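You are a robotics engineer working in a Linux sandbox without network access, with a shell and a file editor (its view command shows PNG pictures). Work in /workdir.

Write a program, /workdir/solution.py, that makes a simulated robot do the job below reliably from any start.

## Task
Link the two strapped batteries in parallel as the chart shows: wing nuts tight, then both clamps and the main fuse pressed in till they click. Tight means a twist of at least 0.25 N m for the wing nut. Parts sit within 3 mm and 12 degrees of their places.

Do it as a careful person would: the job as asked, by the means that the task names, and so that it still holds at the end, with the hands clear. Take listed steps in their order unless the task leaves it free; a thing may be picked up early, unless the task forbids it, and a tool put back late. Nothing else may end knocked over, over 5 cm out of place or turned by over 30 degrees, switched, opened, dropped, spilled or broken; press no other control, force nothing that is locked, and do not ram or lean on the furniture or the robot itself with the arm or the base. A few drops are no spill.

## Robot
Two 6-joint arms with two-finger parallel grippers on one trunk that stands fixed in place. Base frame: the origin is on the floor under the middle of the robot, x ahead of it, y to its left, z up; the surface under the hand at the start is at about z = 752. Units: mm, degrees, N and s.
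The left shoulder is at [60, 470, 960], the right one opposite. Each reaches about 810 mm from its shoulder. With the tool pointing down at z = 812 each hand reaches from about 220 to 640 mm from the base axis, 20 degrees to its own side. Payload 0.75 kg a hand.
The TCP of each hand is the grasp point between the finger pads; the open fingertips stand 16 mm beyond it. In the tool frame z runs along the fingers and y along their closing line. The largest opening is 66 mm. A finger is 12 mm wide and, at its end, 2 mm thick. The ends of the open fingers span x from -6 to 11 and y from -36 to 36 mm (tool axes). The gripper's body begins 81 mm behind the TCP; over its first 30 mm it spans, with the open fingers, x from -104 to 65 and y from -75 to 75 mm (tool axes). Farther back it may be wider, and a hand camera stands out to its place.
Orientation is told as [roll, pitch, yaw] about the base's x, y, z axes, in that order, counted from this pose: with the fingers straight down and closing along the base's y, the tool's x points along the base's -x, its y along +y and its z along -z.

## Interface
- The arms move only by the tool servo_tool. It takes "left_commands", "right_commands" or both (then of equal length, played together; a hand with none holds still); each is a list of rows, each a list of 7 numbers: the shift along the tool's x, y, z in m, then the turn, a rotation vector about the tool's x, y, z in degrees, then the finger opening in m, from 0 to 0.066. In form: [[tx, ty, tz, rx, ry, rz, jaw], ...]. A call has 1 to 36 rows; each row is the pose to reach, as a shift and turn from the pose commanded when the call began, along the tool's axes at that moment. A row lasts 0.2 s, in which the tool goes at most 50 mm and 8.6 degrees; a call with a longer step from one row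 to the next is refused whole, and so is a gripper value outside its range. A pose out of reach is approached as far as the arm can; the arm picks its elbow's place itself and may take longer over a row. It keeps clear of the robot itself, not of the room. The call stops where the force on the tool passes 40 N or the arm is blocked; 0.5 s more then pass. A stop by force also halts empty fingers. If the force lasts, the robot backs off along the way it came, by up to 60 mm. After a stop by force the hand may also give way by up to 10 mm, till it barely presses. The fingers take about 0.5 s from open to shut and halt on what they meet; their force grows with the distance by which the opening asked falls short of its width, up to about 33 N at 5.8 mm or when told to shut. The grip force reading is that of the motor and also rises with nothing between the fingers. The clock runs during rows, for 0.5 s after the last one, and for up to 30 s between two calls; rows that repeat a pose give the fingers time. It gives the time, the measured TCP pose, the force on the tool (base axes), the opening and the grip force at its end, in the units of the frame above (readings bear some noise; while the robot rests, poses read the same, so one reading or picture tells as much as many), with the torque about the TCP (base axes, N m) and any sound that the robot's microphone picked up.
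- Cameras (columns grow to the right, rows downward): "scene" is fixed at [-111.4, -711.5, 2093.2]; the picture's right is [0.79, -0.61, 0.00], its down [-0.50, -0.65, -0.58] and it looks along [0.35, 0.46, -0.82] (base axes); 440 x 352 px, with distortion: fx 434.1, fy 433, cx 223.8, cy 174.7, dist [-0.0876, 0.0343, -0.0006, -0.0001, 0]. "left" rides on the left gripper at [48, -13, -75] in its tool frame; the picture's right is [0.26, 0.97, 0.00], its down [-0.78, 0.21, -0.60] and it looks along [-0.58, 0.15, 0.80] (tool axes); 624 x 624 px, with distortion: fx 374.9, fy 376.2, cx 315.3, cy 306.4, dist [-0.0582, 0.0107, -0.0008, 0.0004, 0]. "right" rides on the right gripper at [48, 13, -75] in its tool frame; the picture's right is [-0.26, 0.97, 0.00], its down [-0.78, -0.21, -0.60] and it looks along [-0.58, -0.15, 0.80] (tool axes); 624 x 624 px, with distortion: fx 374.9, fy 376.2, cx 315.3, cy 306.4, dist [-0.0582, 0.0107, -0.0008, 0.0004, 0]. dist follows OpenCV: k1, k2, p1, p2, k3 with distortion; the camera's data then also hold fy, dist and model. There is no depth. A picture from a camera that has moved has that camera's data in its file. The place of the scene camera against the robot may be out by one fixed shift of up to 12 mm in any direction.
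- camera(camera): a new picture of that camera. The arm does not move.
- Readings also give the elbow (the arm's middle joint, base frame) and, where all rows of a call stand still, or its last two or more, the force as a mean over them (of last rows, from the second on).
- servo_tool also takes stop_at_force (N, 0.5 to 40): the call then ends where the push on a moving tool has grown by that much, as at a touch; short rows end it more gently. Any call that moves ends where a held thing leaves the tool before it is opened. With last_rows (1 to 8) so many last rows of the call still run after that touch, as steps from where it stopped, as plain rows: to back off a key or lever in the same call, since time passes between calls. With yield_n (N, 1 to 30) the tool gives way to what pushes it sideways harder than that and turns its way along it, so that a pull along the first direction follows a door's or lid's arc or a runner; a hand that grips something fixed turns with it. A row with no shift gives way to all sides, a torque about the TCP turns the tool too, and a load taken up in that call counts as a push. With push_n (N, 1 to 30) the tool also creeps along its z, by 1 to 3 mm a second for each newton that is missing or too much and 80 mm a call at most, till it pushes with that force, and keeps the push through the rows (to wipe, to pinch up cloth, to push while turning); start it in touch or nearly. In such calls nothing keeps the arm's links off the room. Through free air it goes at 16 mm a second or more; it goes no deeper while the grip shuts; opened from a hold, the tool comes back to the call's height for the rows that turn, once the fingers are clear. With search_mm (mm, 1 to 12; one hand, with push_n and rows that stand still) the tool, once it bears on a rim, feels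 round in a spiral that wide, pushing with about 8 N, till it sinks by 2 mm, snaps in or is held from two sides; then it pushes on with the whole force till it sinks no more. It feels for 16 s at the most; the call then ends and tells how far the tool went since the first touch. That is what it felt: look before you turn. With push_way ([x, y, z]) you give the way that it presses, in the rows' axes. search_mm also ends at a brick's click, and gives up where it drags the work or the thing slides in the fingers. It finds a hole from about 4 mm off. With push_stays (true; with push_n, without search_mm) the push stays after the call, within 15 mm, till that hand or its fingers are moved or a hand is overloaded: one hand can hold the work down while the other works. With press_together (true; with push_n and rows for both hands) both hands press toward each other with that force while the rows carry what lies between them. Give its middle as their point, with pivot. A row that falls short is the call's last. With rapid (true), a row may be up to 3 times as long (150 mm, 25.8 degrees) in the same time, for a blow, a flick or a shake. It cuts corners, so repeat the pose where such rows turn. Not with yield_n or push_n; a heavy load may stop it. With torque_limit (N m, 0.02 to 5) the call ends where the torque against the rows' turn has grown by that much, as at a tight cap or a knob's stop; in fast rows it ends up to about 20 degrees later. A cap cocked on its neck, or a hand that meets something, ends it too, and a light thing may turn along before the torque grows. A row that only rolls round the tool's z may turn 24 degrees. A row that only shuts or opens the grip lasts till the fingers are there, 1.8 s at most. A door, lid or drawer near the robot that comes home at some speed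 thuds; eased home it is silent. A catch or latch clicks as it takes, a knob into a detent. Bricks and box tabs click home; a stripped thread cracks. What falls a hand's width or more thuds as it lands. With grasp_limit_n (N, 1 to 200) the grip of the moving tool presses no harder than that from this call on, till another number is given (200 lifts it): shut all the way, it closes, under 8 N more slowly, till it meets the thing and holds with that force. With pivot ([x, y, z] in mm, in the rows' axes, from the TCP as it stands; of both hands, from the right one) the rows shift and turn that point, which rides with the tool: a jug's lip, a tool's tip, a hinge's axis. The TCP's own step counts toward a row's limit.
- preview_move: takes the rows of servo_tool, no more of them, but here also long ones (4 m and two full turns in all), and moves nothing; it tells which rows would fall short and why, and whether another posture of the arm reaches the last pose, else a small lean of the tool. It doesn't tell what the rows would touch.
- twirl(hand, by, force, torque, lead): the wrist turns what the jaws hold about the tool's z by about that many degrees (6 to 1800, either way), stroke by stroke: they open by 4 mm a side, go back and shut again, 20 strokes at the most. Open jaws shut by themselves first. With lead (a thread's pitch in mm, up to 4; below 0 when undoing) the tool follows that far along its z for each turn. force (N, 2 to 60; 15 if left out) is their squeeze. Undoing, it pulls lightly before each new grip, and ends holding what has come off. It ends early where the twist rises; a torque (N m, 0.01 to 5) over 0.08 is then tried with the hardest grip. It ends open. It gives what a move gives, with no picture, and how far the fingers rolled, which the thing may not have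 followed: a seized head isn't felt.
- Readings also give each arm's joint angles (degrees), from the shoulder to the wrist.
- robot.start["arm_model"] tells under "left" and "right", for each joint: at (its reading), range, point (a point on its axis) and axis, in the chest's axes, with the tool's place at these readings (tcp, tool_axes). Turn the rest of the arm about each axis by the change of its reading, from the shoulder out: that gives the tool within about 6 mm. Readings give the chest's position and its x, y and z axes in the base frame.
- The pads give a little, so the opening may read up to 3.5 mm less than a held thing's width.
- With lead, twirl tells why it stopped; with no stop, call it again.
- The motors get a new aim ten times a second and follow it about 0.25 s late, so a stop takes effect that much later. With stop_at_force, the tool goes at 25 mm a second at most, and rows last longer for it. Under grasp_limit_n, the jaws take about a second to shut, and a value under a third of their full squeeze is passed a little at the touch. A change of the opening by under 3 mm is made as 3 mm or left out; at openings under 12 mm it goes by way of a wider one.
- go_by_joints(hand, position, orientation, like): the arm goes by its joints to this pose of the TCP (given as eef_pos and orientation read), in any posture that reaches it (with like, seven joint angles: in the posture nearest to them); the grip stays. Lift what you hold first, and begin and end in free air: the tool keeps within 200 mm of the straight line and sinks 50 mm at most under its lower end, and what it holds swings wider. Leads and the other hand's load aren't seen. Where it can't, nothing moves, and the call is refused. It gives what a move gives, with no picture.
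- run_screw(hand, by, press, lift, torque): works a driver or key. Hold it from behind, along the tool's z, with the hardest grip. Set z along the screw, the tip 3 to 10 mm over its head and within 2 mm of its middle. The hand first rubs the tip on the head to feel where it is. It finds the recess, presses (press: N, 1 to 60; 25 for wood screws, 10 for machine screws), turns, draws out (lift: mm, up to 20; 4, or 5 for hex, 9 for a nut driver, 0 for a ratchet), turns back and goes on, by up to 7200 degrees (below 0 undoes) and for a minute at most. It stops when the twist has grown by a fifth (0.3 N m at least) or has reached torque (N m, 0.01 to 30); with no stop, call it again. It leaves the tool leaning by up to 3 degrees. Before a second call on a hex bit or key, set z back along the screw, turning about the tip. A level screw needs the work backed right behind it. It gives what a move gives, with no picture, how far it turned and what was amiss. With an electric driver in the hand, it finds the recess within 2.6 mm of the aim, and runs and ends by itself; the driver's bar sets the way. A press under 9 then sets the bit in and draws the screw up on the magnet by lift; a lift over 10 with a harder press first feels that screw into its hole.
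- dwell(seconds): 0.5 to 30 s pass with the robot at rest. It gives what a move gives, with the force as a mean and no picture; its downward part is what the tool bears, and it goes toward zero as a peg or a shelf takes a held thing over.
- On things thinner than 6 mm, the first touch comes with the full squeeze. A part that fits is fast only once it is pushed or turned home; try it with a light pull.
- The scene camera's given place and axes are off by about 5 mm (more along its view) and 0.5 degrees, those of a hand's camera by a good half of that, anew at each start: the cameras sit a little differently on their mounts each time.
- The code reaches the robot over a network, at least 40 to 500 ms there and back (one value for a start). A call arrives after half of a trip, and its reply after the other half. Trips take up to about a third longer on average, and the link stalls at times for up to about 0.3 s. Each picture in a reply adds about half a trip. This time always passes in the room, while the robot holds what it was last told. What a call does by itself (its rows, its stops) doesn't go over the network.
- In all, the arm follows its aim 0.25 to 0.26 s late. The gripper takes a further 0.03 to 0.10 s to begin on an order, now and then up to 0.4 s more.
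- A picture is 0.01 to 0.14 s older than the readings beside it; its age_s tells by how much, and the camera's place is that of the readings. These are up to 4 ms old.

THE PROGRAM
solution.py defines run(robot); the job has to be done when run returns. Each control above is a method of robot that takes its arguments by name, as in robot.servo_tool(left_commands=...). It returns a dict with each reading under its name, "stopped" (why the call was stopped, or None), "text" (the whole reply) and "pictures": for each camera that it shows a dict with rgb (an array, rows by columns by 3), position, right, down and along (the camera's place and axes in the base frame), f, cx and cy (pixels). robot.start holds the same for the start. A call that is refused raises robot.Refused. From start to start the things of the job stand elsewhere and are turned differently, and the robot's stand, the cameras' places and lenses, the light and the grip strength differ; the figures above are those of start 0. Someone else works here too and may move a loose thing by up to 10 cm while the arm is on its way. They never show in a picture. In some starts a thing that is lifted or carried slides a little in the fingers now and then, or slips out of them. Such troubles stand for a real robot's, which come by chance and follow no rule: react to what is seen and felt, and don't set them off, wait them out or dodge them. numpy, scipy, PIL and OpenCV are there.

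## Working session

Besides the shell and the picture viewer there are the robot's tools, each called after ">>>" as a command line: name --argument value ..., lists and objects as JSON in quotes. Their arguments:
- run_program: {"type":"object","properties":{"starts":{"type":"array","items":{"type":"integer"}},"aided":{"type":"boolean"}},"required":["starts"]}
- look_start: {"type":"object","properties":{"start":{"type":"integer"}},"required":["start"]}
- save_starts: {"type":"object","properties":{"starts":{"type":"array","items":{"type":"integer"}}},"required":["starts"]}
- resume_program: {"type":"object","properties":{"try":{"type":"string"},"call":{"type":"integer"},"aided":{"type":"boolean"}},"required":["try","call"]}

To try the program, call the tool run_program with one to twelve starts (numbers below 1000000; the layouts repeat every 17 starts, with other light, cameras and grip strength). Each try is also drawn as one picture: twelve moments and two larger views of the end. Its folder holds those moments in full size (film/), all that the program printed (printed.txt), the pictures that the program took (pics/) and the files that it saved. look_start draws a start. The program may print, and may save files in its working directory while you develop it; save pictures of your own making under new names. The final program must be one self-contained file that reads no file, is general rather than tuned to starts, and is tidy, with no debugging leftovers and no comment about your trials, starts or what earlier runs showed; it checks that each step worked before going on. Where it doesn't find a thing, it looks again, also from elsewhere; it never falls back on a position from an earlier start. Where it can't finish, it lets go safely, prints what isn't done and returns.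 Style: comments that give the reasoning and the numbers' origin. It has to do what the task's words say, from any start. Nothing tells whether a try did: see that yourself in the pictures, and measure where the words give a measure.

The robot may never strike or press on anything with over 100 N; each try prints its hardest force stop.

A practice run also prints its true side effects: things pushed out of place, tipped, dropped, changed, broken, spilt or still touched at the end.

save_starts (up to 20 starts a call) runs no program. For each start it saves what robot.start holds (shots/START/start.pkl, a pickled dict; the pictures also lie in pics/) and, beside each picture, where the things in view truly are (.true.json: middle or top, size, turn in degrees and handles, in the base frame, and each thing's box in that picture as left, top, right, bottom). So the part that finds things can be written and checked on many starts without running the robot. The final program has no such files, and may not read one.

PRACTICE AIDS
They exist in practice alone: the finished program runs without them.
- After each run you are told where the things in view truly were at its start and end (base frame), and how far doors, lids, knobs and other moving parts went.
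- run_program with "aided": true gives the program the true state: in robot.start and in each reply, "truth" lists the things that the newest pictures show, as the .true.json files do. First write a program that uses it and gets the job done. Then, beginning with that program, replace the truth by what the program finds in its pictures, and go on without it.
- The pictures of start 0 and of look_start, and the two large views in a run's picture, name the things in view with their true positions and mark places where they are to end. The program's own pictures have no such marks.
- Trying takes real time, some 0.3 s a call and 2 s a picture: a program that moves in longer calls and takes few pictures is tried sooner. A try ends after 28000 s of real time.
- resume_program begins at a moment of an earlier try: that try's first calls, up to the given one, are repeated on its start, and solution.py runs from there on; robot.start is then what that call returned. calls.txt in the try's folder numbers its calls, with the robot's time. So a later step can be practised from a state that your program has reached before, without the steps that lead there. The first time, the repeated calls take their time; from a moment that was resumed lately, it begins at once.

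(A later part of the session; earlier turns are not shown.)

```bash
cd /workdir; cat src/p6*.py
```

```text
# ------------------------------------------------------------------ finding and picking

# The corners of the gripper's body (tool frame): the rail, the block opposite the camera, the camera,
# the fingers' roots and the wrist. The points halfway between them stand for its edges.
BODY = np.concatenate([box((-17, 17), (-75, 75), (-75, -98)), box((-105,), (-22, 22), (-98,)),
                       box((-115,), (-22, 22), (-120, -150)), box((55,), (-25, 25), (-73,)),
                       box((65,), (-25, 25), (-83, -110)), box((-28, 28), (-45, 45), (-50,)),
                       box((-35, 35), (-35, 35), (-200,))])
BODY = np.unique((BODY[:, None] + BODY).reshape(-1, 3) / 2, axis=0)

# Boxes to keep the body off (batteries' frame): the table, the batteries, their ridge, the chart, the posts.
OBSTACLES = np.array([[(-900, -900, -400), (900, 900, -TABLE_BELOW_WASHERS)], [(-165, -186, -400), (165, 186, -2)],
                      [(-40, -186, -400), (40, 186, 11)], [(225, -215, -400), (600, 215, 300)]]
                     + [[(x - 8, y - 8, -400), (x + 8, y + 8, POST_HEIGHT)]
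                        for x in (POST_X, -POST_X) for y in (TERMINAL_Y, -TERMINAL_Y)], float)

EASY_STRETCH = 580.0        # beyond it the robot's own solver trails the rows
# A way to hold a part: the tool's pose in the part's frame, and how awkward it is for the arm.
Hold = namedtuple("Hold", "tool strain")


EASY, AWKWARD = 2.5, 20.0                               # limits of the strain
PAD = np.array([4.0, 0.0, 12.0])                        # the middle of the pads' lower end


def low_hold(point, yaw, tilt, lean=0.0):
    """The tool with its pads over a point and their lowest corner just above the level z = 0."""
    tool = aimed(point, yaw, tilt, lean, PAD)
    return shifted(tool, Z * (0.5 - at(tool, box(FINGER_TIP_X, (-9, 9), (FINGER_TIP_Z,)))[:, 2].min()))


def easiest(holds):
    return min(holds, key=lambda hold: hold.strain)


def bearing(arm, point):
    return heading(point - shoulder(arm.hand))


def backed_off(tool, distance):
    """A pose on the way to a grasp. Mostly back along the fingers, it keeps the part in the picture."""
    return shifted(tool, distance * unit(0.4 * Z - tool[:3, 2]))


TRAVEL_HEIGHT = 85.0        # of the TCP over the washers


class Bench:
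    """The two arms at the table: calibration, searching and picking."""

    def __init__(self, robot):
        self.rig = Rig(robot)
        self.left, self.right = self.rig.left, self.rig.right
        self.obstacles = OBSTACLES
        self.sources = {}                # for a hand that holds something, the tool's pose where it took it
        self.table_views = {}            # each arm's latest pictures of the table
        self.snapped = set()             # the names of the parts that were heard to snap in
        self.retry = False               # whether the present step has been begun before

    @property
    def bank(self):
        return self.rig.calibration.bank()

    @property
    def table(self):
        return self.bank[2, 3] - TABLE_BELOW_WASHERS

    def look(self, arm):
        view = arm.look()
        view.screens.append((BATTERY_BODY, inv(view.camera) @ self.bank, 0.0))
        return view

    # -------------------------------------------------------------- getting about

    def within_reach(self, arm, tool):
        """The pose, drawn in toward the shoulder as far as an easy stretch needs."""
        wrist = at(tool, -Z * WRIST_TO_TCP) - shoulder(arm.hand)
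        excess = norm(wrist[:2]) - np.sqrt(EASY_STRETCH ** 2 - wrist[2] ** 2)
        return shifted(tool, -way(heading(wrist)) * max(excess, 0))

    def raised(self, arm, tool, height=TRAVEL_HEIGHT):
        return self.within_reach(arm, shifted(tool, Z * max(self.bank[2, 3] + height - tool[2, 3], 0)))

    def gap(self, tool):
        """How far the gripper's body stays from the fixed things."""
        points = at(inv(self.bank) @ tool, BODY)[:, None]
        beyond = np.maximum(self.obstacles[:, 0] - points, points - self.obstacles[:, 1])
        return (norm(np.maximum(beyond, 0), axis=-1) + np.minimum(beyond.max(-1), 0)).min()

    def occupy(self, place, radius, height):
        """Adds a part that now sits at a place on the batteries to the things to keep off."""
        self.obstacles = np.r_[self.obstacles, [place + [(-radius, -radius, 0), (radius, radius, height)]]]

    def rise(self, arm, height):
        """Lifts the hand off the work, and makes sure that it got there before it goes on sideways."""
        target = self.within_reach(arm, shifted(arm.tool, Z * max(height, 0)))
        for _ in range(4):
            self.move(arm, target, speed=12)
            if arm.tool[2, 3] > target[2, 3] - 6:
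                return
            note("not risen", change_to(target, arm.tool), arm.force)
            arm.doubt = 1.0
            if norm(arm.force[:2]) > 12 and arm not in self.sources:
                # Friction holds a finger that is pressed against something: give way to the push.
                self.move(arm, shifted(arm.tool, 6 * unit(arm.force * [1, 1, 0])), jaw=arm.opening - 4, speed=12)
        if arm.tool[2, 3] < target[2, 3] - 0.6 * height - 6:
            raise Trouble(f"the {arm.hand} hand is caught")

    def travel(self, arm, target, jaw=None, speed=36.0):
        """Goes straight to a pose if the way is open, else up, across and down."""
        way_there = interpolated(arm.aim, target, 15, 8)
        tips = at(inv(self.bank), [at(tool, FINGERTIP) for tool in way_there])
        low = (abs(tips[:, :2]) < OBSTACLES[1, 1, :2] + 40).all(1) & (tips[:, 2] < TRAVEL_HEIGHT - 25)
        if low.any() or min(self.gap(tool) for tool in way_there) < 15:
            self.move(arm, self.raised(arm, arm.aim), self.raised(arm, target), target, jaw=jaw, speed=speed)
        else:
            self.move(arm, target, jaw=jaw, speed=speed)

    def move(self, arm, *targets, **options):
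        stopped = arm.go(*targets, **options)
        if stopped:
            raise Trouble(f"the {arm.hand} arm was stopped: {stopped}")

    def park_pose(self, arm):
        return aimed(np.array([330, 430 * arm.side, 1070.0]))

    def park(self, arm):
        self.travel(arm, self.park_pose(arm))

    def strain(self, arm, tool):
        """How awkward a pose is: 1 is about the most that still works well."""
        joints = backward(arm.hand, tool)
        roll = wrap(joints[3] + joints[5]) - joints[3]          # as the last joint gets there from the middle
        # A wrist that is nearly straight rolls wildly for a small turn.
        excess = np.array([(stretch(arm.hand, tool) - 555) / 35, (35 - joints[4]) / 20, (joints[4] - 105) / 15,
                           (abs(roll) - 135) / 30, (25 - self.gap(tool)) / 20, (joints[2] - 145) / 25])
        impossible = stretch(arm.hand, tool) > FULL_REACH or abs(roll) > JOINT_HIGH[5] - 5 or self.gap(tool) < 0
        return (np.maximum(excess, 0) ** 4).sum() + 50 * impossible

    def viewing(self, arm, point, distance):
        """An easy pose with a point this far before the fingertips, where they hide nothing."""
        options = [backed_off(aimed(point, bearing(arm, point), tilt, 0, FINGERTIP), distance) for tilt in range(10, 50, 5)]
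        return self.within_reach(arm, min(options, key=lambda tool: self.strain(arm, tool)))

    # -------------------------------------------------------------- calibration

    def calibrate(self):
        arms = self.left, self.right
        self.rig.play({arm: arm.rows([self.park_pose(arm)]) for arm in arms})
        for arm in arms:
            self.measure_mount(arm)
            self.first_sight(arm)
            side, learnt = arm.side, 0
            # Widely different turns of the hand tell the joints' errors apart.
            for place, yaw, tilt, lean in (((-150, 110, 130), -70, 0, 0), ((-170, 90, 90), 50, 15, 0),
                                           ((0, 130, 90), -10, 27, -14), ((-160, 100, 70), -15, 5, 0)):
                tool = aimed(at(self.bank, np.array(place) * [1, side, 1]), yaw * side, tilt, lean * side)
                self.move(arm, self.within_reach(arm, tool))
                view = arm.look()
                learnt += view.learn_bank(view.bank_match()) or view.learn_bank(view.first_bank_match())
            note("calibrated", arm.hand, learnt, self.rig.calibration.state[Calibration.JOINTS[arm.hand]], self.rig.calibration.state[Calibration.MOUNT[arm.hand]], self.bank[:3, 3])
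            if learnt < 2:
                raise Trouble(f"the {arm.hand} camera could not be calibrated")
            self.move(arm, self.park_pose(arm))

    def measure_mount(self, arm):
        """Finds the camera's seat from the fingers' outline against the table, at three openings."""
        views = []
        for shift, jaw in (((0, -20, -150), 45), ((-30, -20, -100), 25), ((30, 0, 0), 66)):
            self.move(arm, shifted(self.park_pose(arm), np.array(shift) * [1, arm.side, 1]), jaw=jaw)
            views.append(arm.look())
        tries = [[view.finger_match(guess) for view in views] for view in views for guess in view.finger_guesses()]
        best = max(tries, key=lambda fits: sum(worth for _, worth in fits))
        note("fingers", [round(found.share, 2) for found, _ in best], sorted({round(sum(w for _, w in fits) / sum(w for _, w in best), 2) for fits in tries})[-4:])
        if max(found.share for found, _ in best) < 0.5:
            raise Trouble(f"the {arm.hand} camera does not show the fingers")
        for view, (found, _) in zip(views, best):
            view.learn_fingers(found)

    def first_sight(self, arm):
        """Looks for the batteries from places along the table's front."""
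        for shift in (70, 0, 140, -50):
            self.move(arm, self.within_reach(arm, aimed(np.array([285, self.bank[1, 3] + shift * arm.side, 1115]),
                                                        -20 * arm.side, 12)))
            view = arm.look()
            found = view.first_bank_match()
            note("first", found.share, found.count)
            if found.count > 200 and view.learn_bank(found):
                return
        raise Trouble("the batteries were not found")

    # -------------------------------------------------------------- searching

    def on_table(self, arm, points):
        """Which points lie on this arm's part of the table, off the batteries and not behind them."""
        x, y, _ = at(inv(self.bank), points).T
        return (((y * arm.side > np.where(x > 200, 260, 186)) | (x < -165) & (y * arm.side > -60))
                & (norm(points[:, :2] - shoulder(arm.hand)[:2], axis=1) < 760) & (points[:, 0] > 150))

    def on_top(self, points):
        """Which points lie on the batteries, away from the studs: what is there has been fitted."""
        x, y, _ = abs(at(inv(self.bank), points)).T
        return (x < 170) & (y < 190) & (np.hypot(x - STUD_X, y - TERMINAL_Y) > 12)

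    def viewpoints(self, arm):
        """Places to look from, each with whether it is for the table. The open fingers hide two wedges of
        each picture, so they overlap. A part is on the batteries only if it has fallen there."""
        middle = (self.bank[1, 3] + (186 + 660) * arm.side) / 2
        for x, aside, z, tilt in ((340, -50, 1040, -15), (400, -130, 1030, -15), (340, 40, 1040, -15),
                                  (520, -20, 1000, 0), (520, -110, 1000, 0), (270, -130, 1030, -20)):
            yield self.within_reach(arm, aimed(np.array([x, middle + aside * arm.side, z]), 0, tilt)), True
        for x, y in ((-110, 110), (90, 110), (-110, 0), (90, 0)) if self.retry else ():
            yield self.viewing(arm, at(self.bank, (x, y * arm.side, 0)), 130), False

    def sightings(self, arm, part, choose, limits):
        """Poses at which the part seems to lie, looking from one place after another, in one round for
        each limit of strain."""
        for limit in limits:
            for viewpoint, table in self.viewpoints(arm):
                self.travel(arm, viewpoint, jaw=66)
                view = self.look(arm)
                if table:
                    # The fuse lies 8 mm higher on its rest.
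                    fits = view.scan(part, self.table + 5 * (part is FUSE), lambda points: self.on_table(arm, points))
                    self.table_views[arm] = self.table_views.get(arm, [])[-5:] + [view]
                else:
                    fits = view.scan(ON_DARK.get(part.name, part), self.bank[2, 3] - 1.5, self.on_top)
                note("scan", part.name, [(round(fit.share, 2), fit.pose[:2, 3].round()) for fit in fits[:3]])
                rated = [(choose(rested(part, fit.pose)).strain, fit) for fit in fits if fit.share > 0.42]
                for strain, fit in sorted(rated, key=lambda one: one[0] - 4 * one[1].share):
                    if strain < limit:
                        yield rested(part, fit.pose)

    def find_again(self, arm, part, found):
        """The part's pose from close by, or None: it may have been moved since it was seen."""
        fit = self.look(arm).find(part.shape, [found], spread(4, 4, 3.5, 1.5, 1.5, 5), 4)
        note("again", part.name, round(fit.share, 2), int(fit.count), change_to(found, fit.pose).round(1))
        return rested(part, fit.pose) if fit.share > 0.48 and fit.count > 30 else None

    def take(self, arm, part, found, hold):
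        """Comes down on a part, shuts the fingers and lifts it. Gives its pose in the tool, or None."""
        self.move(arm, self.within_reach(arm, backed_off(found @ hold, 28)), speed=15)
        fit = self.look(arm).find(part.shape, [found], spread(1.5, 1.5, 1.5, 0.7, 0.7, 2.5))
        note("take", fit.share, fit.count, change_to(found, fit.pose))
        if fit.share < 0.4:
            return None
        grasp = fit.pose @ hold
        self.move(arm, shifted(grasp, Z * 12), grasp, speed=7)
        # Fingertips that already stand on the ground would only be twisted by a correction.
        miss = at(arm.tool, FINGERTIP) - at(grasp, FINGERTIP)
        if part.name == NUT.name or norm(miss / [2, 2, 3]) > 1:
            arm.settle(grasp, tolerance=1.2, tries=2)
        held = inv(arm.tool) @ fit.pose
        note("at grasp", change_to(grasp, arm.tool), arm.joints, arm.force)
        if norm(change_to(grasp, arm.tool)) < 7:
            arm.grip(0)
            self.sources[arm] = grasp
            if 5 < arm.opening < part.width + 2 and not arm.go(shifted(arm.aim, Z * 24), speed=8):
                held = self.in_hand(arm, part, self.look(arm), held)
                if held is not None:
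                    return held
        note("not taken", arm.opening)
        self.put_back(arm)
        return None

    def in_hand(self, arm, part, view, held):
        """Measures a held part's pose in the tool anew; it may have slid, or swung round between the pads.
        None if it isn't there."""
        swung = [turned_about(held, PAD, Y * angle) for angle in range(-75, 76, 15)]
        for guesses, doubt in (([held], 1.5), ([held], 4.5), (swung, 3)):
            covariance = in_axes(spread(*doubt * np.array([1, 1, 1, 1.5, 3, 1.5])), view.tool[:3, :3])
            fit = view.find(part.shape, [view.tool @ guess for guess in guesses], covariance)
            note("held" if fit.share < 0.6 or norm(change_to(held, inv(view.tool) @ fit.pose)) > 4 else ".", round(fit.share, 2), int(fit.count), change_to(held, inv(view.tool) @ fit.pose), arm.opening)
            if fit.share > 0.5 and fit.count > 25 and arm.opening > 5:
                view.screens.append((part.shape, inv(view.camera) @ fit.pose, 1.0))
                return inv(view.tool) @ fit.pose
        return None

    def still_held(self, arm, part, view, held):
        held = self.in_hand(arm, part, view, held)
        if held is None:
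            raise Trouble(f"the {part.name} slipped out")
        return held

    def pick(self, arm, part, found, choose):
        """Picks up a part from about where it was seen, with the hold that choose(pose) gives.
        Gives its pose in the tool, or None."""
        for _ in range(3):
            hold = choose(found).tool
            self.travel(arm, self.within_reach(arm, backed_off(found @ hold, 70)), part.width + part.play)
            found = self.find_again(arm, part, found)
            if found is None:
                return None
            held = self.take(arm, part, found, hold)
            if held is not None:
                return held
        return None

    def try_fetch(self, arm, part, choose, limits, found=None):
        """Picks up a part from where it has been found, or else from wherever it is sighted."""
        for found in chain([] if found is None else [found], self.sightings(arm, part, choose, limits)):
            held = self.pick(arm, part, found, choose)
            if held is not None:
                return held
        return None

    def fetch(self, arm, part, choose, found=None):
        """Finds a part and picks it up. Gives its pose in the tool."""
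        held = self.try_fetch(arm, part, choose, (AWKWARD, AWKWARD), found)
        if held is None:
            raise Trouble(f"the {part.name} was not picked up")
        return held

    def set_down(self, arm, part, held, spot):
        """Lays a held part on a level, with a light touch, and lets go."""
        self.travel(arm, self.within_reach(arm, shifted(spot, Z * 45) @ inv(held)), speed=25)
        held = self.still_held(arm, part, self.look(arm), held)
        self.move(arm, shifted(spot, Z * 4) @ inv(held), speed=8)
        arm.press(3)
        arm.ease()
        note("laid", change_to(spot, arm.tool @ held), arm.force)
        self.let_go(arm)

    def let_go(self, arm, extra=14.0, height=45.0):
        """Opens the fingers and rises."""
        arm.grip(min(arm.opening + extra, 66))
        self.sources.pop(arm, None)
        self.rise(arm, height)

    def put_back(self, arm):
        """Lays what a hand still holds where it was taken from, and frees the hand."""
        if arm in self.sources and arm.opening > 5:
            source = self.sources[arm]
            if norm(change_to(arm.tool, source)) > 40:
                self.rise(arm, 25)
                self.travel(arm, self.within_reach(arm, shifted(source, Z * 25)), speed=20)
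            arm.go(shifted(source, Z), speed=8, free=False)
        self.let_go(arm)

    def lower_onto(self, arm, part, held, goal, locate, rim, rest):
        """Lowers a held part onto its seat, which locate(view) measures. It meets a rim this high over the
        seat if it is a little off, and comes to rest this high if not. Gives the part's pose in the tool
        and the seat's pose."""
        def tool(height):
            return shifted(goal, Z * height) @ inv(held)
        snaps = self.rig.snaps
        self.move(arm, self.within_reach(arm, tool(rim + 11)), speed=12)
        view = self.look(arm)
        held, goal = self.still_held(arm, part, view, held), locate(view)
        for _ in range(3):
            self.move(arm, tool(rim + 4), speed=6)
            arm.settle(tool(rim + 4), held[:3, 3])
            for options in ({}, {"search_mm": 5}):
                arm.press(8, **options)
                view = self.look(arm)
                held = self.still_held(arm, part, view, held)
                off = at(view.tool, held[:3, 3]) - goal[:3, 3]
                note("lowered", part.name, options, off, turn_of((view.tool @ held @ inv(goal))[:3, :3]), arm.force)
                if self.rig.snaps > snaps or norm(off[:2]) < 3 and off[2] < rest:
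                    return held, goal
            arm.ease()
            self.move(arm, tool(rim + 8), speed=8)
            view = self.look(arm)
            held, goal = self.still_held(arm, part, view, held), locate(view)
        raise Trouble(f"the {part.name} would not go onto its seat")

    def near(self, view, point):
        """The batteries' pose as it shows about a point of them. Measured in the same picture as a held
        part, it is free of what the calibration leaves over."""
        bank = self.bank
        for doubt in (1.2, 3.5):
            covariance = carried(spread(doubt, doubt, doubt, 0.3, 0.3, 0.4), bank[:3, 3] - at(bank, point))
            fit = view.find(BATTERIES, [bank], covariance)
            note("near" if fit.share < 0.5 or norm(at(fit.pose, point) - at(bank, point)) > 2.5 else ".", round(fit.share, 2), int(fit.count), at(fit.pose, point) - at(bank, point))
            if fit.share > 0.45 and fit.count > 12:
                return fit.pose
        return bank
```

```bash
cd /workdir; cat src/p7*.py src/p9*.py
```

```text
# ------------------------------------------------------------------ the links
# A link is stiff: its rings lie as far apart as the studs, and each lug points 28 degrees off the line
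# between them. No arm reaches both batteries' far studs, so each arm fits the ring on its own side.

LUG_SPLAY = 28.0
LINK_SWING = -8.6           # the free ring comes down 30 mm beside its stud, short of the post
LINK_HEIGHT = 150.0         # of the TCP over the washers: the free end hangs up to 100 mm lower


def stud(arm, end):
    """A stud on this arm's side, in the batteries' frame; end is -1 for + (near) and 1 for - (far)."""
    return np.array([end * STUD_X, arm.side * TERMINAL_Y, 0.0])


class Links(Bench):
    def ring_tip(self, arm, goal, hold):
        """How far to tip a ring over its stud, with the strain then. A tipped hand reaches farther, and
        the hole still passes the stud up to 20 degrees."""
        def strain(tip):
            return self.strain(arm, shifted(goal, Z * 14) @ pose(rotation=turn(-Y * tip)) @ hold) + (tip / 15) ** 2
        return min((strain(tip), tip) for tip in (0, 5, 10, 15))

    def lug_hold(self, arm, found, goal):
        """The hold on a lug that suits both where it lies and where it goes."""
        def hold(tilt, lean):
            # Close to the ring, which then levers little, but 4 mm clear of the neck: that is wider than
            # the barrel and would be pinched at a corner.
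            tool = low_hold(0 * X, 0, tilt, lean)
            tool = shifted(tool, X * (23 - at(tool, (FINGER_TIP_X[1], 0, FINGER_TIP_Z))[0]))
            return Hold(tool, self.strain(arm, found @ tool) + self.ring_tip(arm, goal, tool)[0]
                        + (lean / 15) ** 2 + (tilt / 100) ** 2)
        if angle_between(found[:3, 0], goal[:3, 0]) > 85:       # the link's other end
            return Hold(hold(3, 0).tool, np.inf)
        return easiest(hold(tilt, lean) for tilt in range(3, 53, 4) for lean in (0, -5, 5, -10, 10))

    def ring_goal(self, arm, end, swing):
        """A lug on this arm's stud, with the link turned about that stud by an angle."""
        splay = LUG_SPLAY * arm.side * end
        return upright(at(self.bank, stud(arm, end)), heading(-self.bank[:3, 1] * arm.side) + splay + swing)

    def first_ring(self, arm, lug, end):
        goal = self.ring_goal(arm, end, LINK_SWING)
        held = self.fetch(arm, lug, lambda found: self.lug_hold(arm, found, goal))
        self.move(arm, self.raised(arm, arm.aim, LINK_HEIGHT), speed=25)
        held = self.still_held(arm, lug, self.look(arm), held)
        if self.ring_tip(arm, goal, inv(held))[0] > AWKWARD:
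            raise Trouble(f"the {lug.name} swung round in the fingers")
        over = self.within_reach(arm, shifted(goal, Z * 75) @ inv(held))
        self.move(arm, self.raised(arm, over, LINK_HEIGHT), speed=25)
        held = self.still_held(arm, lug, self.look(arm), held)
        over = self.within_reach(arm, shifted(goal, Z * 75) @ inv(held))
        self.move(arm, over, speed=15)
        self.thread_ring(arm, lug, held, goal, stud(arm, end))
        self.park(arm)

    def find_ring(self, arm, lug, end):
        """Looks for the lug on this arm's side of a link whose other ring is on its stud. The lug then
        lies on a circle round that stud. Gives its pose, or None."""
        goal, pivot = self.ring_goal(arm, end, 0), at(self.bank, stud(arm, end) * [1, -1, 1])
        for swing in (LINK_SWING / 2, -20, 8):
            middle = turned_about(goal, pivot, Z * swing)
            hold = self.lug_hold(arm, turned_about(goal, pivot, Z * LINK_SWING), goal).tool
            self.travel(arm, self.within_reach(arm, backed_off(middle @ hold, 75)), 66)
            view, best = self.look(arm), None
            # A cable that was bent on the way shortens the link and turns the lug; or that lies on the stud.
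            for bend, height in ((0, 0), (0, 4), (12, 0), (24, 0), (0, STUD_HEIGHT)):
                bent = middle @ upright(X * bend + Z * height, bend * arm.side * end)
                fit = view.find(lug.shape, [turned_about(bent, pivot, Z * more) for more in np.arange(-10, 10.1, 2)],
                                spread(3, 3, 2, 3, 3, 5), 2)
                best = fit if best is None or fit.share * np.sqrt(fit.count) > best.share * np.sqrt(best.count) else best
                if best.share > 0.65:
                    break
            note("second", swing, best.share, best.count, change_to(middle, best.pose))
            if best.share > 0.5 and best.count > 30:
                return levelled(best.pose)
        return None

    def on_stud(self, arm, found, end):
        return found is not None and norm((found[:3, 3] - at(self.bank, stud(arm, end))) / [5, 5, 9]) < 1

    def other_ring(self, arm, lug, end):
        """Sees to it that the ring on this arm's side is on its stud, once the link's other one is."""
        goal = self.ring_goal(arm, end, 0)
        for _ in range(3):
            found = self.find_ring(arm, lug, end)
            if found is None:
                break
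            if self.on_stud(arm, found, end):
                return self.park(arm)
            hold = self.lug_hold(arm, found, goal).tool
            self.travel(arm, self.within_reach(arm, backed_off(found @ hold, 60)), lug.width + lug.play)
            held = self.take(arm, lug, found, hold)
            if held is not None:
                self.thread_ring(arm, lug, held, goal, stud(arm, end))
                return self.park(arm)
        raise Trouble(f"the free {lug.name} was not picked up")

    def fit_link(self, first, second, colour, end):
        lug, begun = LUGS[colour], False
        for arm in (first, second):
            if self.retry and not begun:
                begun = self.on_stud(arm, self.find_ring(arm, lug, end), end)
                self.park(arm)
        if not begun:
            self.first_ring(first, lug, end)
        # Lifting the second ring may lever the first one off, so that is looked at once more.
        for arm in (second, first):
            self.other_ring(arm, lug, end)

    def thread_ring(self, arm, lug, held, goal, place):
        """Lowers a held ring over a stud. The hole has 0.6 mm of play, about what the arm can aim for, so
        the ring is rubbed round on the stud's top under a light press until the camera sees it sink."""
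        def tool(height, aside=0 * Z):
            return pose(target + Z * height + aside, goal[:3, :3] @ turn(-Y * tip)) @ inv(held)
        target, tip = goal[:3, 3], self.ring_tip(arm, goal, inv(held))[1]
        self.move(arm, self.within_reach(arm, tool(STUD_HEIGHT + 9)), speed=12)
        for attempt in range(8):
            view = self.look(arm)
            held = self.still_held(arm, lug, view, held)
            target = at(self.near(view, place), place)
            off = at(view.tool @ held, 0 * Z) - target
            note("ring", off, turn_of(view.tool[:3, :3] @ held[:3, :3] @ goal[:3, :3].T), arm.joints, stretch(arm.hand, arm.tool))
            if off[2] < STUD_HEIGHT - 2 and norm(off[:2]) < 2.5:
                break
            if self.ring_tip(arm, goal, inv(held))[0] > AWKWARD:
                raise Trouble(f"the {lug.name} swung round in the fingers")
            self.move(arm, tool(STUD_HEIGHT + 4), speed=6)
            arm.settle(tool(STUD_HEIGHT + 4), held[:3, 3])
            low = STUD_HEIGHT - 4.5 - min(attempt, 4)
            # Across its reach the arm is so soft that a stuck ring needs a much wider lead.
            oval = turn(Z * bearing(arm, target)) * [1.5 + 0.3 * attempt, 1.5 + 1.5 * min(attempt, 3), 0]
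            rubs = [tool(low, oval @ way(angle)) for angle in range(0, 361, 60)]
            arm.go(tool(low + 1), *rubs, tool(low - 1), speed=4, free=False)
        else:
            raise Trouble(f"the {lug.name} would not go over its stud")
        arm.go(tool(1.0 + 0.45 * tip), speed=5, free=False)
        self.let_go(arm, height=30)
        fit = self.look(arm).find(lug.shape, [pose(target + Z * height, goal[:3, :3]) for height in (0, 4)],
                                  spread(1.5, 1.5, 2, 4, 4, 4))
        note("ring left", fit.share, fit.count, fit.pose[:3, 3] - target)
        if fit.share < 0.4 or norm((fit.pose[:3, 3] - target) / [4, 4, 8]) > 1:
            raise Trouble(f"the {lug.name} did not stay on its stud")


# ------------------------------------------------------------------ the clamps, the fuse, the whole job

CLAMP_GRIP, CLAMP_PAD = Z * 17.0, np.array([4.0, 0.0, 10.0])
FUSE_PAD = np.array([4.0, 0.0, 11.0])
FUSE_HOME = pose(Z * (CLIP_FLOOR + FUSE_RADIUS), turn(Z * 90))      # in the holder's frame
PUSHES = (16, 23, 30, 30)                                           # N; the task gives up to 30 for push fits


class Job(Nuts):
    done = 0

    def snap_in(self, arm, part, held, goal, locate, rim, rest):
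        """Lowers a held part onto its seat and presses harder and harder till it is heard to snap in."""
        snaps = self.rig.snaps
        for _ in range(2):
            held, goal = self.lower_onto(arm, part, held, goal, locate, rim, rest)
            along = arm.straight_down()
            for force in PUSHES:
                if self.rig.snaps == snaps:
                    arm.press(force, along)
                    note("press", force, along, arm.force, arm.tool[:3, 3], arm.opening)
            arm.ease(along)
            if self.rig.snaps > snaps:
                self.snapped.add(part.name)
                return goal
        raise Trouble(f"the {part.name} did not click")

    def seated(self, arm, part, goal):
        """Whether the camera sees a part at its seat."""
        fit = self.look(arm).find(part.shape, [goal], spread(2, 2, 2, 3, 3, 6))
        note("seated", part.name, fit.share, change_to(goal, fit.pose))
        return fit.share > 0.45 and norm((fit.pose[:3, 3] - goal[:3, 3]) / [6, 6, 5]) < 1

    def left_at(self, arm, part, goal, turns):
        """The pose of a part that an earlier attempt has left on its seat or on the rim over it, or None."""
        if not self.retry:
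            return None
        self.travel(arm, self.viewing(arm, goal[:3, 3] + Z * 15, 70), 66)
        guesses = [shifted(turned_about(goal, goal[:3, 3], Z * yaw), Z * height) for height in (2, 9, 16) for yaw in turns]
        fit = self.look(arm).find(part.shape, guesses, spread(3, 3, 3, 5, 5, 7), 2)
        note("left at", part.name, fit.share, fit.count, change_to(goal, fit.pose))
        return rested(part, fit.pose) if fit.share > 0.48 and fit.count > 30 else None

    def fit_clamp(self, arm, colour, end):
        """Presses a clamp on while still holding it: its cable is twisted and would cock a loose one."""
        clamp, place = CLAMPS[colour], np.array([end * POST_X, arm.side * TERMINAL_Y, 0.0])
        yaw = 90 * arm.side                                         # the short cable leaves toward its own side
        goal = upright(at(self.bank, place), yaw)

        def choose(found):
            def hold(yaw, tilt):
                tool = aimed(CLAMP_GRIP, yaw, tilt, 0, CLAMP_PAD)
                strain = self.strain(arm, found @ tool) + self.strain(arm, shifted(goal, Z * 25) @ tool)
                return Hold(tool, strain + (tilt / 60) ** 2 + ((yaw - 180) / 60) ** 2)
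            return easiest(hold(yaw, tilt) for yaw in range(150, 211, 15) for tilt in range(0, 50, 3))
        found = self.left_at(arm, clamp, goal, range(-60, 61, 15))
        if found is None or clamp.name not in self.snapped:
            held = self.fetch(arm, clamp, choose, found)
            over = self.within_reach(arm, shifted(goal, Z * 45) @ inv(held))
            self.move(arm, self.within_reach(arm, shifted(arm.aim, Z * (over[2, 3] - arm.aim[2, 3]))), over, speed=20)
            goal = self.snap_in(arm, clamp, held, goal, lambda view: upright(at(self.near(view, place), place), yaw),
                                POST_HEIGHT, 9)
            self.let_go(arm, height=25)
            if not self.seated(arm, clamp, shifted(goal, Z * 3)):
                raise Trouble(f"the {clamp.name} was not seen on its post")
        self.occupy(place, CAP_RADIUS, CAP_HEIGHT)
        self.park(arm)

    def fuse_hold(self, arm, found, goal, leans=(0,)):
        """The hold across the fuse's middle. Being round, it may be laid down with the hand leaning."""
        def hold(yaw, tilt):
            tool = aimed(0 * Z, yaw, tilt, 0, FUSE_PAD)
            laid = min(self.strain(arm, goal @ pose(Z * 15, turn(Z * end) @ turn(X * lean)) @ tool) + (lean / 60) ** 2
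                       for end in (0, 180) for lean in leans)
            return Hold(tool, self.strain(arm, found @ tool) + laid + (tilt / 80) ** 2)
        return easiest(hold(yaw, tilt) for yaw in (0, 180) for tilt in range(0, 46, 5))

    def fuse_goal(self, arm, held, goal, leans=(0,)):
        """The turn of the fuse, end for end and about its axis, at which the arm lays it most easily."""
        options = [(lean, goal @ pose(0 * Z, turn(Z * end) @ turn(X * lean))) for end in (0, 180) for lean in leans]
        return min(options, key=lambda one: self.strain(arm, shifted(one[1], Z * 15) @ inv(held)) + (one[0] / 60) ** 2)[1]

    def pass_fuse(self):
        """The fuse lies out of the right arm's reach, so the left one lays it on the flat of a battery."""
        arm = self.left
        spot = self.bank @ upright((-92, -48 * np.sign(self.bank[1, 3]), FUSE_RADIUS - 2), 90)
        held = self.fetch(arm, FUSE, lambda found: self.fuse_hold(arm, found, spot))
        spot = self.fuse_goal(arm, held, spot)
        self.set_down(arm, FUSE, held, spot)
        self.park(arm)
        return spot

    def find_holder(self, arm):
        for found in self.sightings(arm, HOLDER, lambda found: Hold(None, 0), (EASY, EASY)):
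            self.travel(arm, self.within_reach(arm, aimed(at(found, Z * 90), bearing(arm, found[:3, 3]), 25)))
            found = self.find_again(arm, HOLDER, found)
            if found is not None:
                return found
        raise Trouble("the fuse holder was not found")

    def fit_fuse(self):
        arm, leans = self.right, range(-40, 41, 5)
        holder = self.find_holder(arm)

        def choose(found):
            return self.fuse_hold(arm, found, holder @ FUSE_HOME, leans)
        found = self.left_at(arm, FUSE, holder @ FUSE_HOME, (0,))
        if found is not None and FUSE.name in self.snapped:
            return self.park(arm)
        held = self.try_fetch(arm, FUSE, choose, (AWKWARD,), found) if self.retry else None
        if held is None:
            self.park(arm)
            held = self.pick(arm, FUSE, self.pass_fuse(), choose)
        if held is None:
            raise Trouble("the fuse was not picked up from the battery")
        seat = inv(holder) @ self.fuse_goal(arm, held, holder @ FUSE_HOME, leans)
        note("seat", turn_of(seat[:3, :3] @ FUSE_HOME[:3, :3].T))

        def locate(view):
            fit = view.find(HOLDER.shape, [holder], spread(2.5, 2.5, 2.5, 0.5, 0.5, 1.5))
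            note("holder", fit.share, fit.count, change_to(holder, fit.pose))
            return (fit.pose if fit.share > 0.4 else holder) @ seat
        self.travel(arm, self.within_reach(arm, shifted(holder @ seat, Z * 50) @ inv(held)), speed=25)
        goal = self.snap_in(arm, FUSE, held, holder @ seat, locate, 13, 4.5)
        self.let_go(arm, 7, 30)
        if not self.seated(arm, FUSE, goal):
            raise Trouble("the fuse was not seen in its clips")
        self.park(arm)

    def clear(self):
        """Frees both hands and takes them out of the way."""
        for arm in (self.left, self.right):
            if arm in self.sources or norm(change_to(arm.tool, self.park_pose(arm))) > 40:
                try:
                    self.put_back(arm)
                    self.park(arm)
                except Trouble as trouble:
                    print(f"The {arm.hand} hand is not clear: {trouble}.")

    def do(self):
        left, right = self.left, self.right
        steps = [("finding the batteries", self.calibrate),
                 ("the red link", self.fit_link, right, left, RED, -1),
                 ("the black link", self.fit_link, left, right, DARK, 1),
                 ("the nut on the right - stud", self.fit_nut, right, 1),
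                 ("the nut on the right + stud", self.fit_nut, right, -1),
                 ("the nut on the left - stud", self.fit_nut, left, 1),
                 ("the nut on the left + stud", self.fit_nut, left, -1),
                 ("the red clamp", self.fit_clamp, right, RED, -1),
                 ("the black clamp", self.fit_clamp, left, DARK, 1),
                 ("the fuse", self.fit_fuse)]
        while self.done < len(steps):
            name, step, *arguments = steps[self.done]
            for attempt in range(4):
                self.retry = attempt > 0
                try:
                    note("==", name)
                    step(*arguments)
                    break
                except Trouble as trouble:
                    print(f"Trouble with {name}: {trouble}.")
                    self.clear()
            else:
                print("Not done: " + "; ".join(step[0] for step in steps[self.done:]) + ".")
                return
            self.done += 1
        print("All done.")


def run(robot):
    Job(robot).do()
```

```bash
cd /workdir; cat src/p8*.py
```

```text
# ------------------------------------------------------------------ the wing nuts
# A nut rests 11 mm over the washer on the stud's tip and seats 6.5 turns (8 mm) lower. From there its
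# twist grows by 0.024 N m a degree, so the 0.25 N m that are asked take 11 degrees.
# Angles of the wings and of the hand count clockwise, the way that tightens, from the shoulder's direction.

NUT_REST, NUT_SEAT = 11.0, 2.8
NUT_GRIP, NUT_PAD = Z * 19.5, np.array([3.5, 0.0, 10.0])        # the pads cover the wings' ends
NUT_JAW = NUT.width + NUT.play
FORK_JAW, FORK_ENTRY, FORK_ROLL = 26.0, 150.0, 103.0            # half a turn and 26 degrees of play
STROKE_JAW, STROKE_TILT, STROKE_CORNER = 36.0, 45.0, np.array([-2.0, 0.0, FINGER_TIP_Z])
STROKE_VIEW = (1, -24, 18, 40)                                  # as stroke_pose takes it
WRENCH_TILT = 55.0


def rolled(tool, angle):
    return tool @ upright(0 * Z, angle)


def wing_angle(arm, nut, least):
    return (bearing(arm, nut[:3, 3]) - heading(nut[:3, 0]) - least) % 180 + least


class Nuts(Links):
    def nut_hold(self, arm, found, place):
        """The hold on a nut's wing tips that suits both where it lies and the stud."""
        over = at(self.bank, place + Z * 17) + NUT_GRIP

        def hold(yaw, tilt):
            tool = aimed(NUT_GRIP, yaw, tilt, 0, NUT_PAD)
            poses = [found @ tool] + [aimed(over, bearing(arm, over) + swing, tilt, 0, NUT_PAD) for swing in (15, -15)]
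            return Hold(tool, sum(self.strain(arm, one) for one in poses) + (tilt / 100) ** 2)
        return easiest(hold(yaw, tilt) for yaw in (90, -90) for tilt in range(0, 58, 3))

    def any_hold(self, arm, found):
        """The easiest hold on an upright nut, by its wing tips or across its hub."""
        tools = [aimed(NUT_GRIP, yaw, tilt, 0, NUT_PAD) for yaw in (90, -90) for tilt in range(-30, 51, 10)]
        tools += [aimed(Z * 7, yaw, tilt, 0, PAD) for yaw in (0, 180) for tilt in range(-10, 31, 10)]
        return easiest(Hold(tool, self.strain(arm, found @ tool) + (1 + tool[2, 2]) / 3) for tool in tools)

    def fallen_hold(self, arm, found):
        """The hold on a fallen nut's wing tips. One that leans far over from the wings' side is best: the
        hand can then swing to the other side and so stand the nut up."""
        def hold(yaw, tilt):
            tool = inv(FALLEN) @ low_hold(-15 * Y, yaw, tilt)
            return Hold(tool, self.strain(arm, found @ tool) + (tool[2, 2] > -0.3) * EASY + (tilt / 150) ** 2)
        return easiest(hold(yaw, tilt) for yaw in (90, -90) for tilt in range(-42, 55, 6))

    def free_spots(self, arm):
        """Places on the table that the latest pictures show bare, with room for the open fingers."""
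        spots = np.array([(x, y * arm.side, self.table) for x in range(300, 521, 44) for y in range(200, 561, 40)])
        return [spot for spot in spots[self.on_table(arm, spots)]
                if any(view.plain(spot, 50) for view in self.table_views[arm])]

    def lay_out_nut(self, arm, place):
        """Takes a nut that can't go to the stud as it lies, and sets it down better."""
        held = self.try_fetch(arm, NUT, lambda found: self.any_hold(arm, found), (AWKWARD,))
        if held is None:
            held = self.fetch(arm, FALLEN_NUT, lambda found: self.fallen_hold(arm, found))
        # Let go at a slant of up to 24 degrees, a nut falls onto its base; it would topple from 44 on.
        rests = [(pose(Z * HUB_RADIUS * np.sin(np.radians(slant)), turn(X * slant)), slant / 40) for slant in (0, 12, 24)]
        options = [(self.strain(arm, upright(spot, yaw) @ rest @ inv(held)) + cost, upright(spot, yaw), rest)
                   for spot in self.free_spots(arm) for yaw in range(0, 360, 30) for rest, cost in rests + [(FALLEN, 4)]]
        options = sorted(options, key=lambda one: one[0])[:40]
        if not options or options[0][0] > AWKWARD:
            raise Trouble("there is no room to set a wing nut down")
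        _, spot, rest = min(options, key=lambda one: one[0] + (
            self.fallen_hold(arm, one[1] @ FALLEN) if one[2] is FALLEN else self.nut_hold(arm, one[1], place)).strain)
        note("lay out", spot[:3, 3], heading(spot[:3, 0]), turn_of(rest[:3, :3]), len(options))
        self.set_down(arm, NUT, held, spot @ rest)

    def fetch_nut(self, arm, place):
        for _ in range(4):
            held = self.try_fetch(arm, NUT, lambda found: self.nut_hold(arm, found, place), (EASY,))
            if held is not None:
                return held
            self.lay_out_nut(arm, place)
        raise Trouble("no wing nut was picked up")

    def start_nut(self, arm, place):
        """Fetches a nut, feels it onto a stud and gives it the first turn under a light press."""
        held = self.fetch_nut(arm, place)
        # The hand starts 15 degrees short of facing outward, to end as far beyond it.
        yaw = bearing(arm, at(self.bank, place)) + 15 + 90 * np.sign(held[1, 0])
        goal = upright(at(self.bank, place), yaw)
        self.travel(arm, self.within_reach(arm, shifted(goal, Z * 50) @ inv(held)), speed=25)
        held, _ = self.lower_onto(arm, NUT, held, goal, lambda view: upright(at(self.near(view, place), place), yaw),
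                                  STUD_HEIGHT, NUT_REST + 1.2)
        note("engage from a", wing_angle(arm, arm.tool @ held, 0))
        pressed, centre = shifted(arm.tool, -Z * 2), at(arm.tool, held[:3, 3])
        arm.go(*[turned_about(pressed, centre, -Z * angle) for angle in range(0, 31, 5)], free=False)
        arm.ease()
        nut = levelled(arm.tool @ held)
        self.let_go(arm, NUT.play, 20)
        return nut

    def see_nut(self, arm, nut, doubt=1.0):
        """The pose of a nut on a stud, turned any way and near where it last was."""
        view = self.look(arm)
        guesses = [upright(nut[:3, 3], yaw) for yaw in range(0, 180, 15)]
        fit = view.find(NUT.shape, guesses, spread(doubt, doubt, doubt, 1, 1, 5), 1)
        note("." if fit.share > 0.6 and doubt == 1 else "nut", round(fit.share, 2), int(fit.count), fit.pose[:3, 3] - nut[:3, 3], "h", at(inv(self.bank), fit.pose[:3, 3])[2], "a", wing_angle(arm, fit.pose, 0), "true", truth_a(arm, fit.pose))
        if fit.share < 0.4:
            raise Trouble("a wing nut is no longer on its stud")
        return levelled(fit.pose)

    # -------------------------------------------------------------- near studs

    def fork_down(self, arm, nut):
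        """Runs a nut down and tightens it with the wrist's roll: the half-open fingers stand between the
        wings like a fork, and open to roll back. Their tips keep 5 mm over the lug's barrel."""
        def fork(height):
            tip = np.r_[nut[:2, 3], self.bank[2, 3] + height]
            options = (aimed(tip, bearing(arm, tip), tilt, 0, Z * FINGER_TIP_Z) for tilt in range(0, 31, 2))
            return next(tool for tool in options if stretch(arm.hand, tool) < EASY_STRETCH - 5)
        self.move(arm, fork(48), jaw=NUT_JAW, speed=20)
        nut = self.see_nut(arm, nut, 2.0)
        self.move(arm, fork(48), fork(18), speed=8)
        arm.settle(fork(18), Z * FINGER_TIP_Z)
        note("fork", change_to(fork(18), arm.tool))
        base = arm.last
        start = wing_angle(arm, nut, FORK_ENTRY - FORK_ROLL) - FORK_ENTRY
        arm.roll(base, 0, start, NUT_JAW)
        tight = False
        for stroke in range(18):
            arm.grip(FORK_JAW)
            if arm.roll(base, start, FORK_ROLL, FORK_JAW, torque_limit=0.35):
                # A jolt can end a fast roll too. A slow one, to twice the twist that is asked, makes sure.
                note("stopped", stroke, arm.joints, arm.torque, arm.opening)
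                arm.roll(arm.last, 0, -35, FORK_JAW)
                tight = "torque" in (arm.roll(arm.last, 0, 75, FORK_JAW, 5, torque_limit=0.5) or "")
                note("tight", tight, arm.joints, arm.torque, arm.force, arm.opening)
                arm.roll(arm.last, 0, -15, FORK_JAW)
                break
            arm.grip(NUT_JAW)
            start = -FORK_ROLL
            arm.roll(base, FORK_ROLL, start, NUT_JAW)
        arm.grip(NUT_JAW)
        self.rise(arm, 30)
        return tight

    # -------------------------------------------------------------- far studs
    # They are only reached with the hand tilted far out, where it can't roll round the stud. There the
    # left finger pokes a wing outward and the right one sweeps the next across, a quarter turn each.

    def stroke_pose(self, arm, nut, finger, out, left, up):
        """The tool with the outer corner of one finger (1 left, -1 right) at a place beside the nut.
        Sideways it swings about the shoulder, so that only the first joint moves."""
        centre = nut[:3, 3]
        yaw, distance = bearing(arm, centre), norm((centre - shoulder(arm.hand))[:2])
        tool = aimed(centre + way(yaw) * out + Z * up, yaw, STROKE_TILT, 0, STROKE_CORNER)
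        return turned_about(tool, shoulder(arm.hand), Z * np.degrees((left - finger * STROKE_JAW / 2) / (distance + out)))

    def stroke(self, arm, nut, last, close):
        """Plays the stroke that suits the wings' angle. Gives its name."""
        # In a quick sideways move the soft first joint trails by this much.
        lag = 17 * (norm((nut[:3, 3] - shoulder(arm.hand))[:2]) / 660) ** 2
        angle = wing_angle(arm, nut, 48)
        if angle < 143:
            name, entry = "poke", (1, -20, 11.5, 17)
            path = (1, -13, 11.5, 13), (1, -3, 11.5, 13), (1, 14, 9 - 0.55 * lag, 13)
        else:
            name, entry = "sweep", (-1, 12 if angle < 190 else -9, -24, 15)
            path = ((-1, entry[1], -11, 15), (-1, -13, lag - 1, 15), (-1, -13, lag + 8, 15), (-1, -12, lag + 8, 15),
                    (-1, -4, 12 + 0.6 * lag, 15), (-1, -19, 12, 17), (1, -21, 11.5, 17), (1, -20, 11.5, 17))
        if last in (name, None) or angle > 190:
            entry = self.stroke_pose(arm, nut, *entry)
            above = self.within_reach(arm, shifted(entry, Z * 22))
            self.rise(arm, above[2, 3] - arm.tool[2, 3])
            self.move(arm, above, entry, jaw=STROKE_JAW, speed=12)
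        # The arm is stiff outward: a poke that meets a seated nut has to stop at the touch.
        options = {"free": False, "stop_at_force": 22} if name == "poke" and close else {"free": name == "sweep"}
        arm.go(*[self.stroke_pose(arm, nut, *point) for point in path], speed=9, **options)
        return name

    def wrench_pose(self, arm, nut, angle, limits):
        """The tool across the wings, turned by an angle: by a swing as far as the reach allows, then by
        a roll, which turns the line of the fingers by 0.8 of itself."""
        swing = np.clip(angle, *limits)
        yaw = bearing(arm, nut[:3, 3]) - swing
        tool = rolled(aimed(0 * Z, yaw, WRENCH_TILT), (angle - swing) / 0.8)
        return shifted(tool, at(nut, NUT_GRIP) + 5 * way(yaw) - at(tool, NUT_PAD))

    def wrench(self, arm, nut):
        """Shuts the fingers on the wings and swings the hand on. With the wings at 88 to 165 degrees to the
        hand, friction on their ends or the squeeze on their faces gives 0.5 N m or more. Beyond a swing of
        27 degrees a finger would stand on the lug's barrel. Gives whether the fingers had the wings."""
        def fits(swing):
            tool = self.wrench_pose(arm, nut, swing, (-90, 90))
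            return stretch(arm.hand, tool) < 590 and self.gap(tool) > 4
        limits = [sense * next((swing for swing in range(15, 27, 2) if not fits(sense * (swing + 2))), 27)
                  for sense in (-1, 1)]
        least, most = limits[0] - 16, limits[1] + 32
        angle = wing_angle(arm, nut, least + 82)
        start = np.clip(np.clip(angle - 120, limits[0], limits[1] - 20), angle - 160, angle - 92)
        start = np.clip(start, least, most)
        end = min(start + np.clip(angle - start - 75, 10, 30), most)
        note("wrench", limits, "a", angle, "from", start, "to", end)
        entry = self.wrench_pose(arm, nut, start, limits)
        above = self.within_reach(arm, shifted(entry, Z * 25))
        self.rise(arm, above[2, 3] - arm.tool[2, 3])
        self.move(arm, above, jaw=NUT_JAW + 4, speed=20)
        self.move(arm, entry, speed=8)
        arm.settle(entry, NUT_PAD, 1.5, 2)
        arm.grip(0)
        gripped = arm.opening > 12
        note("shut", arm.opening, change_to(entry, arm.tool), arm.force, arm.torque)
        arm.go(*[self.wrench_pose(arm, nut, step, limits) for step in np.linspace(start, end, 8)], spin=4, free=False)
        note("swung", arm.opening, change_to(arm.aim, arm.tool), arm.force, arm.torque)
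        arm.grip(NUT_JAW - 2)
        self.rise(arm, 25)
        self.move(arm, self.stroke_pose(arm, nut, *STROKE_VIEW), speed=20)
        return gripped

    def stroke_down(self, arm, nut):
        """Runs a nut down stroke by stroke, and wrenches it where a stroke falls short. It is tight when
        it stops a stroke again after 14 more degrees, or when two wrenches in a row slip on it."""
        def turned():
            nonlocal nut
            before, nut = nut, self.see_nut(arm, nut)
            return (heading(before[:3, 0]) - heading(nut[:3, 0]) + 35) % 180 - 35
        self.move(arm, self.stroke_pose(arm, nut, *STROKE_VIEW), speed=15)
        nut = self.see_nut(arm, nut, 2.0)
        last, total, wrenched, slips = None, 0, 0, 0
        for _ in range(55):
            last = self.stroke(arm, nut, last, self.retry or total > 1700)
            gain = turned()
            total += gain
            note(last if gain < 9 else '.', last, gain, total, wing_angle(arm, nut, 0))
            if gain > 8:
                wrenched, slips = 0, 0
            elif wrenched > 14 or slips > 1:
                return True
            else:
                gripped, gain = self.wrench(arm, nut), turned()
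                note("gain", gain)
                last, wrenched, slips = None, wrenched + gain, slips + 1 if gripped and gain < 6 else 0
        return False

    def nut_on(self, arm, place):
        """The pose of the nut on a stud, at any height of its thread, or None."""
        self.travel(arm, self.viewing(arm, at(self.bank, place + Z * 12), 50), 66)
        view = self.look(arm)
        guesses = [upright(at(self.bank, place + Z * height), yaw) for height in (4, 10) for yaw in range(0, 180, 15)]
        fit = view.find(NUT.shape, guesses, spread(1.5, 1.5, 2.5, 1, 1, 5), 1)
        height = at(inv(self.near(view, place)), fit.pose[:3, 3])[2]
        note("nut on", fit.share, fit.count, height, wing_angle(arm, fit.pose, 0), truth_a(arm, fit.pose))
        return (levelled(fit.pose), height) if fit.share > 0.5 else (None, None)

    def fit_nut(self, arm, end):
        place = stud(arm, end)
        nut = self.nut_on(arm, place)[0] if self.retry else None
        if nut is None:
            nut = self.start_nut(arm, place)
        tight = self.stroke_down(arm, nut) if end > 0 else self.fork_down(arm, nut)
        self.rise(arm, 15)
        nut, height = self.nut_on(arm, place)
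        if not tight or nut is None or height > (NUT_REST + NUT_SEAT) / 2:
            raise Trouble("the wing nut did not run down tight")
        self.occupy(place, WING_TIP, NUT_SEAT + WING_TOP)
        self.park(arm)
```

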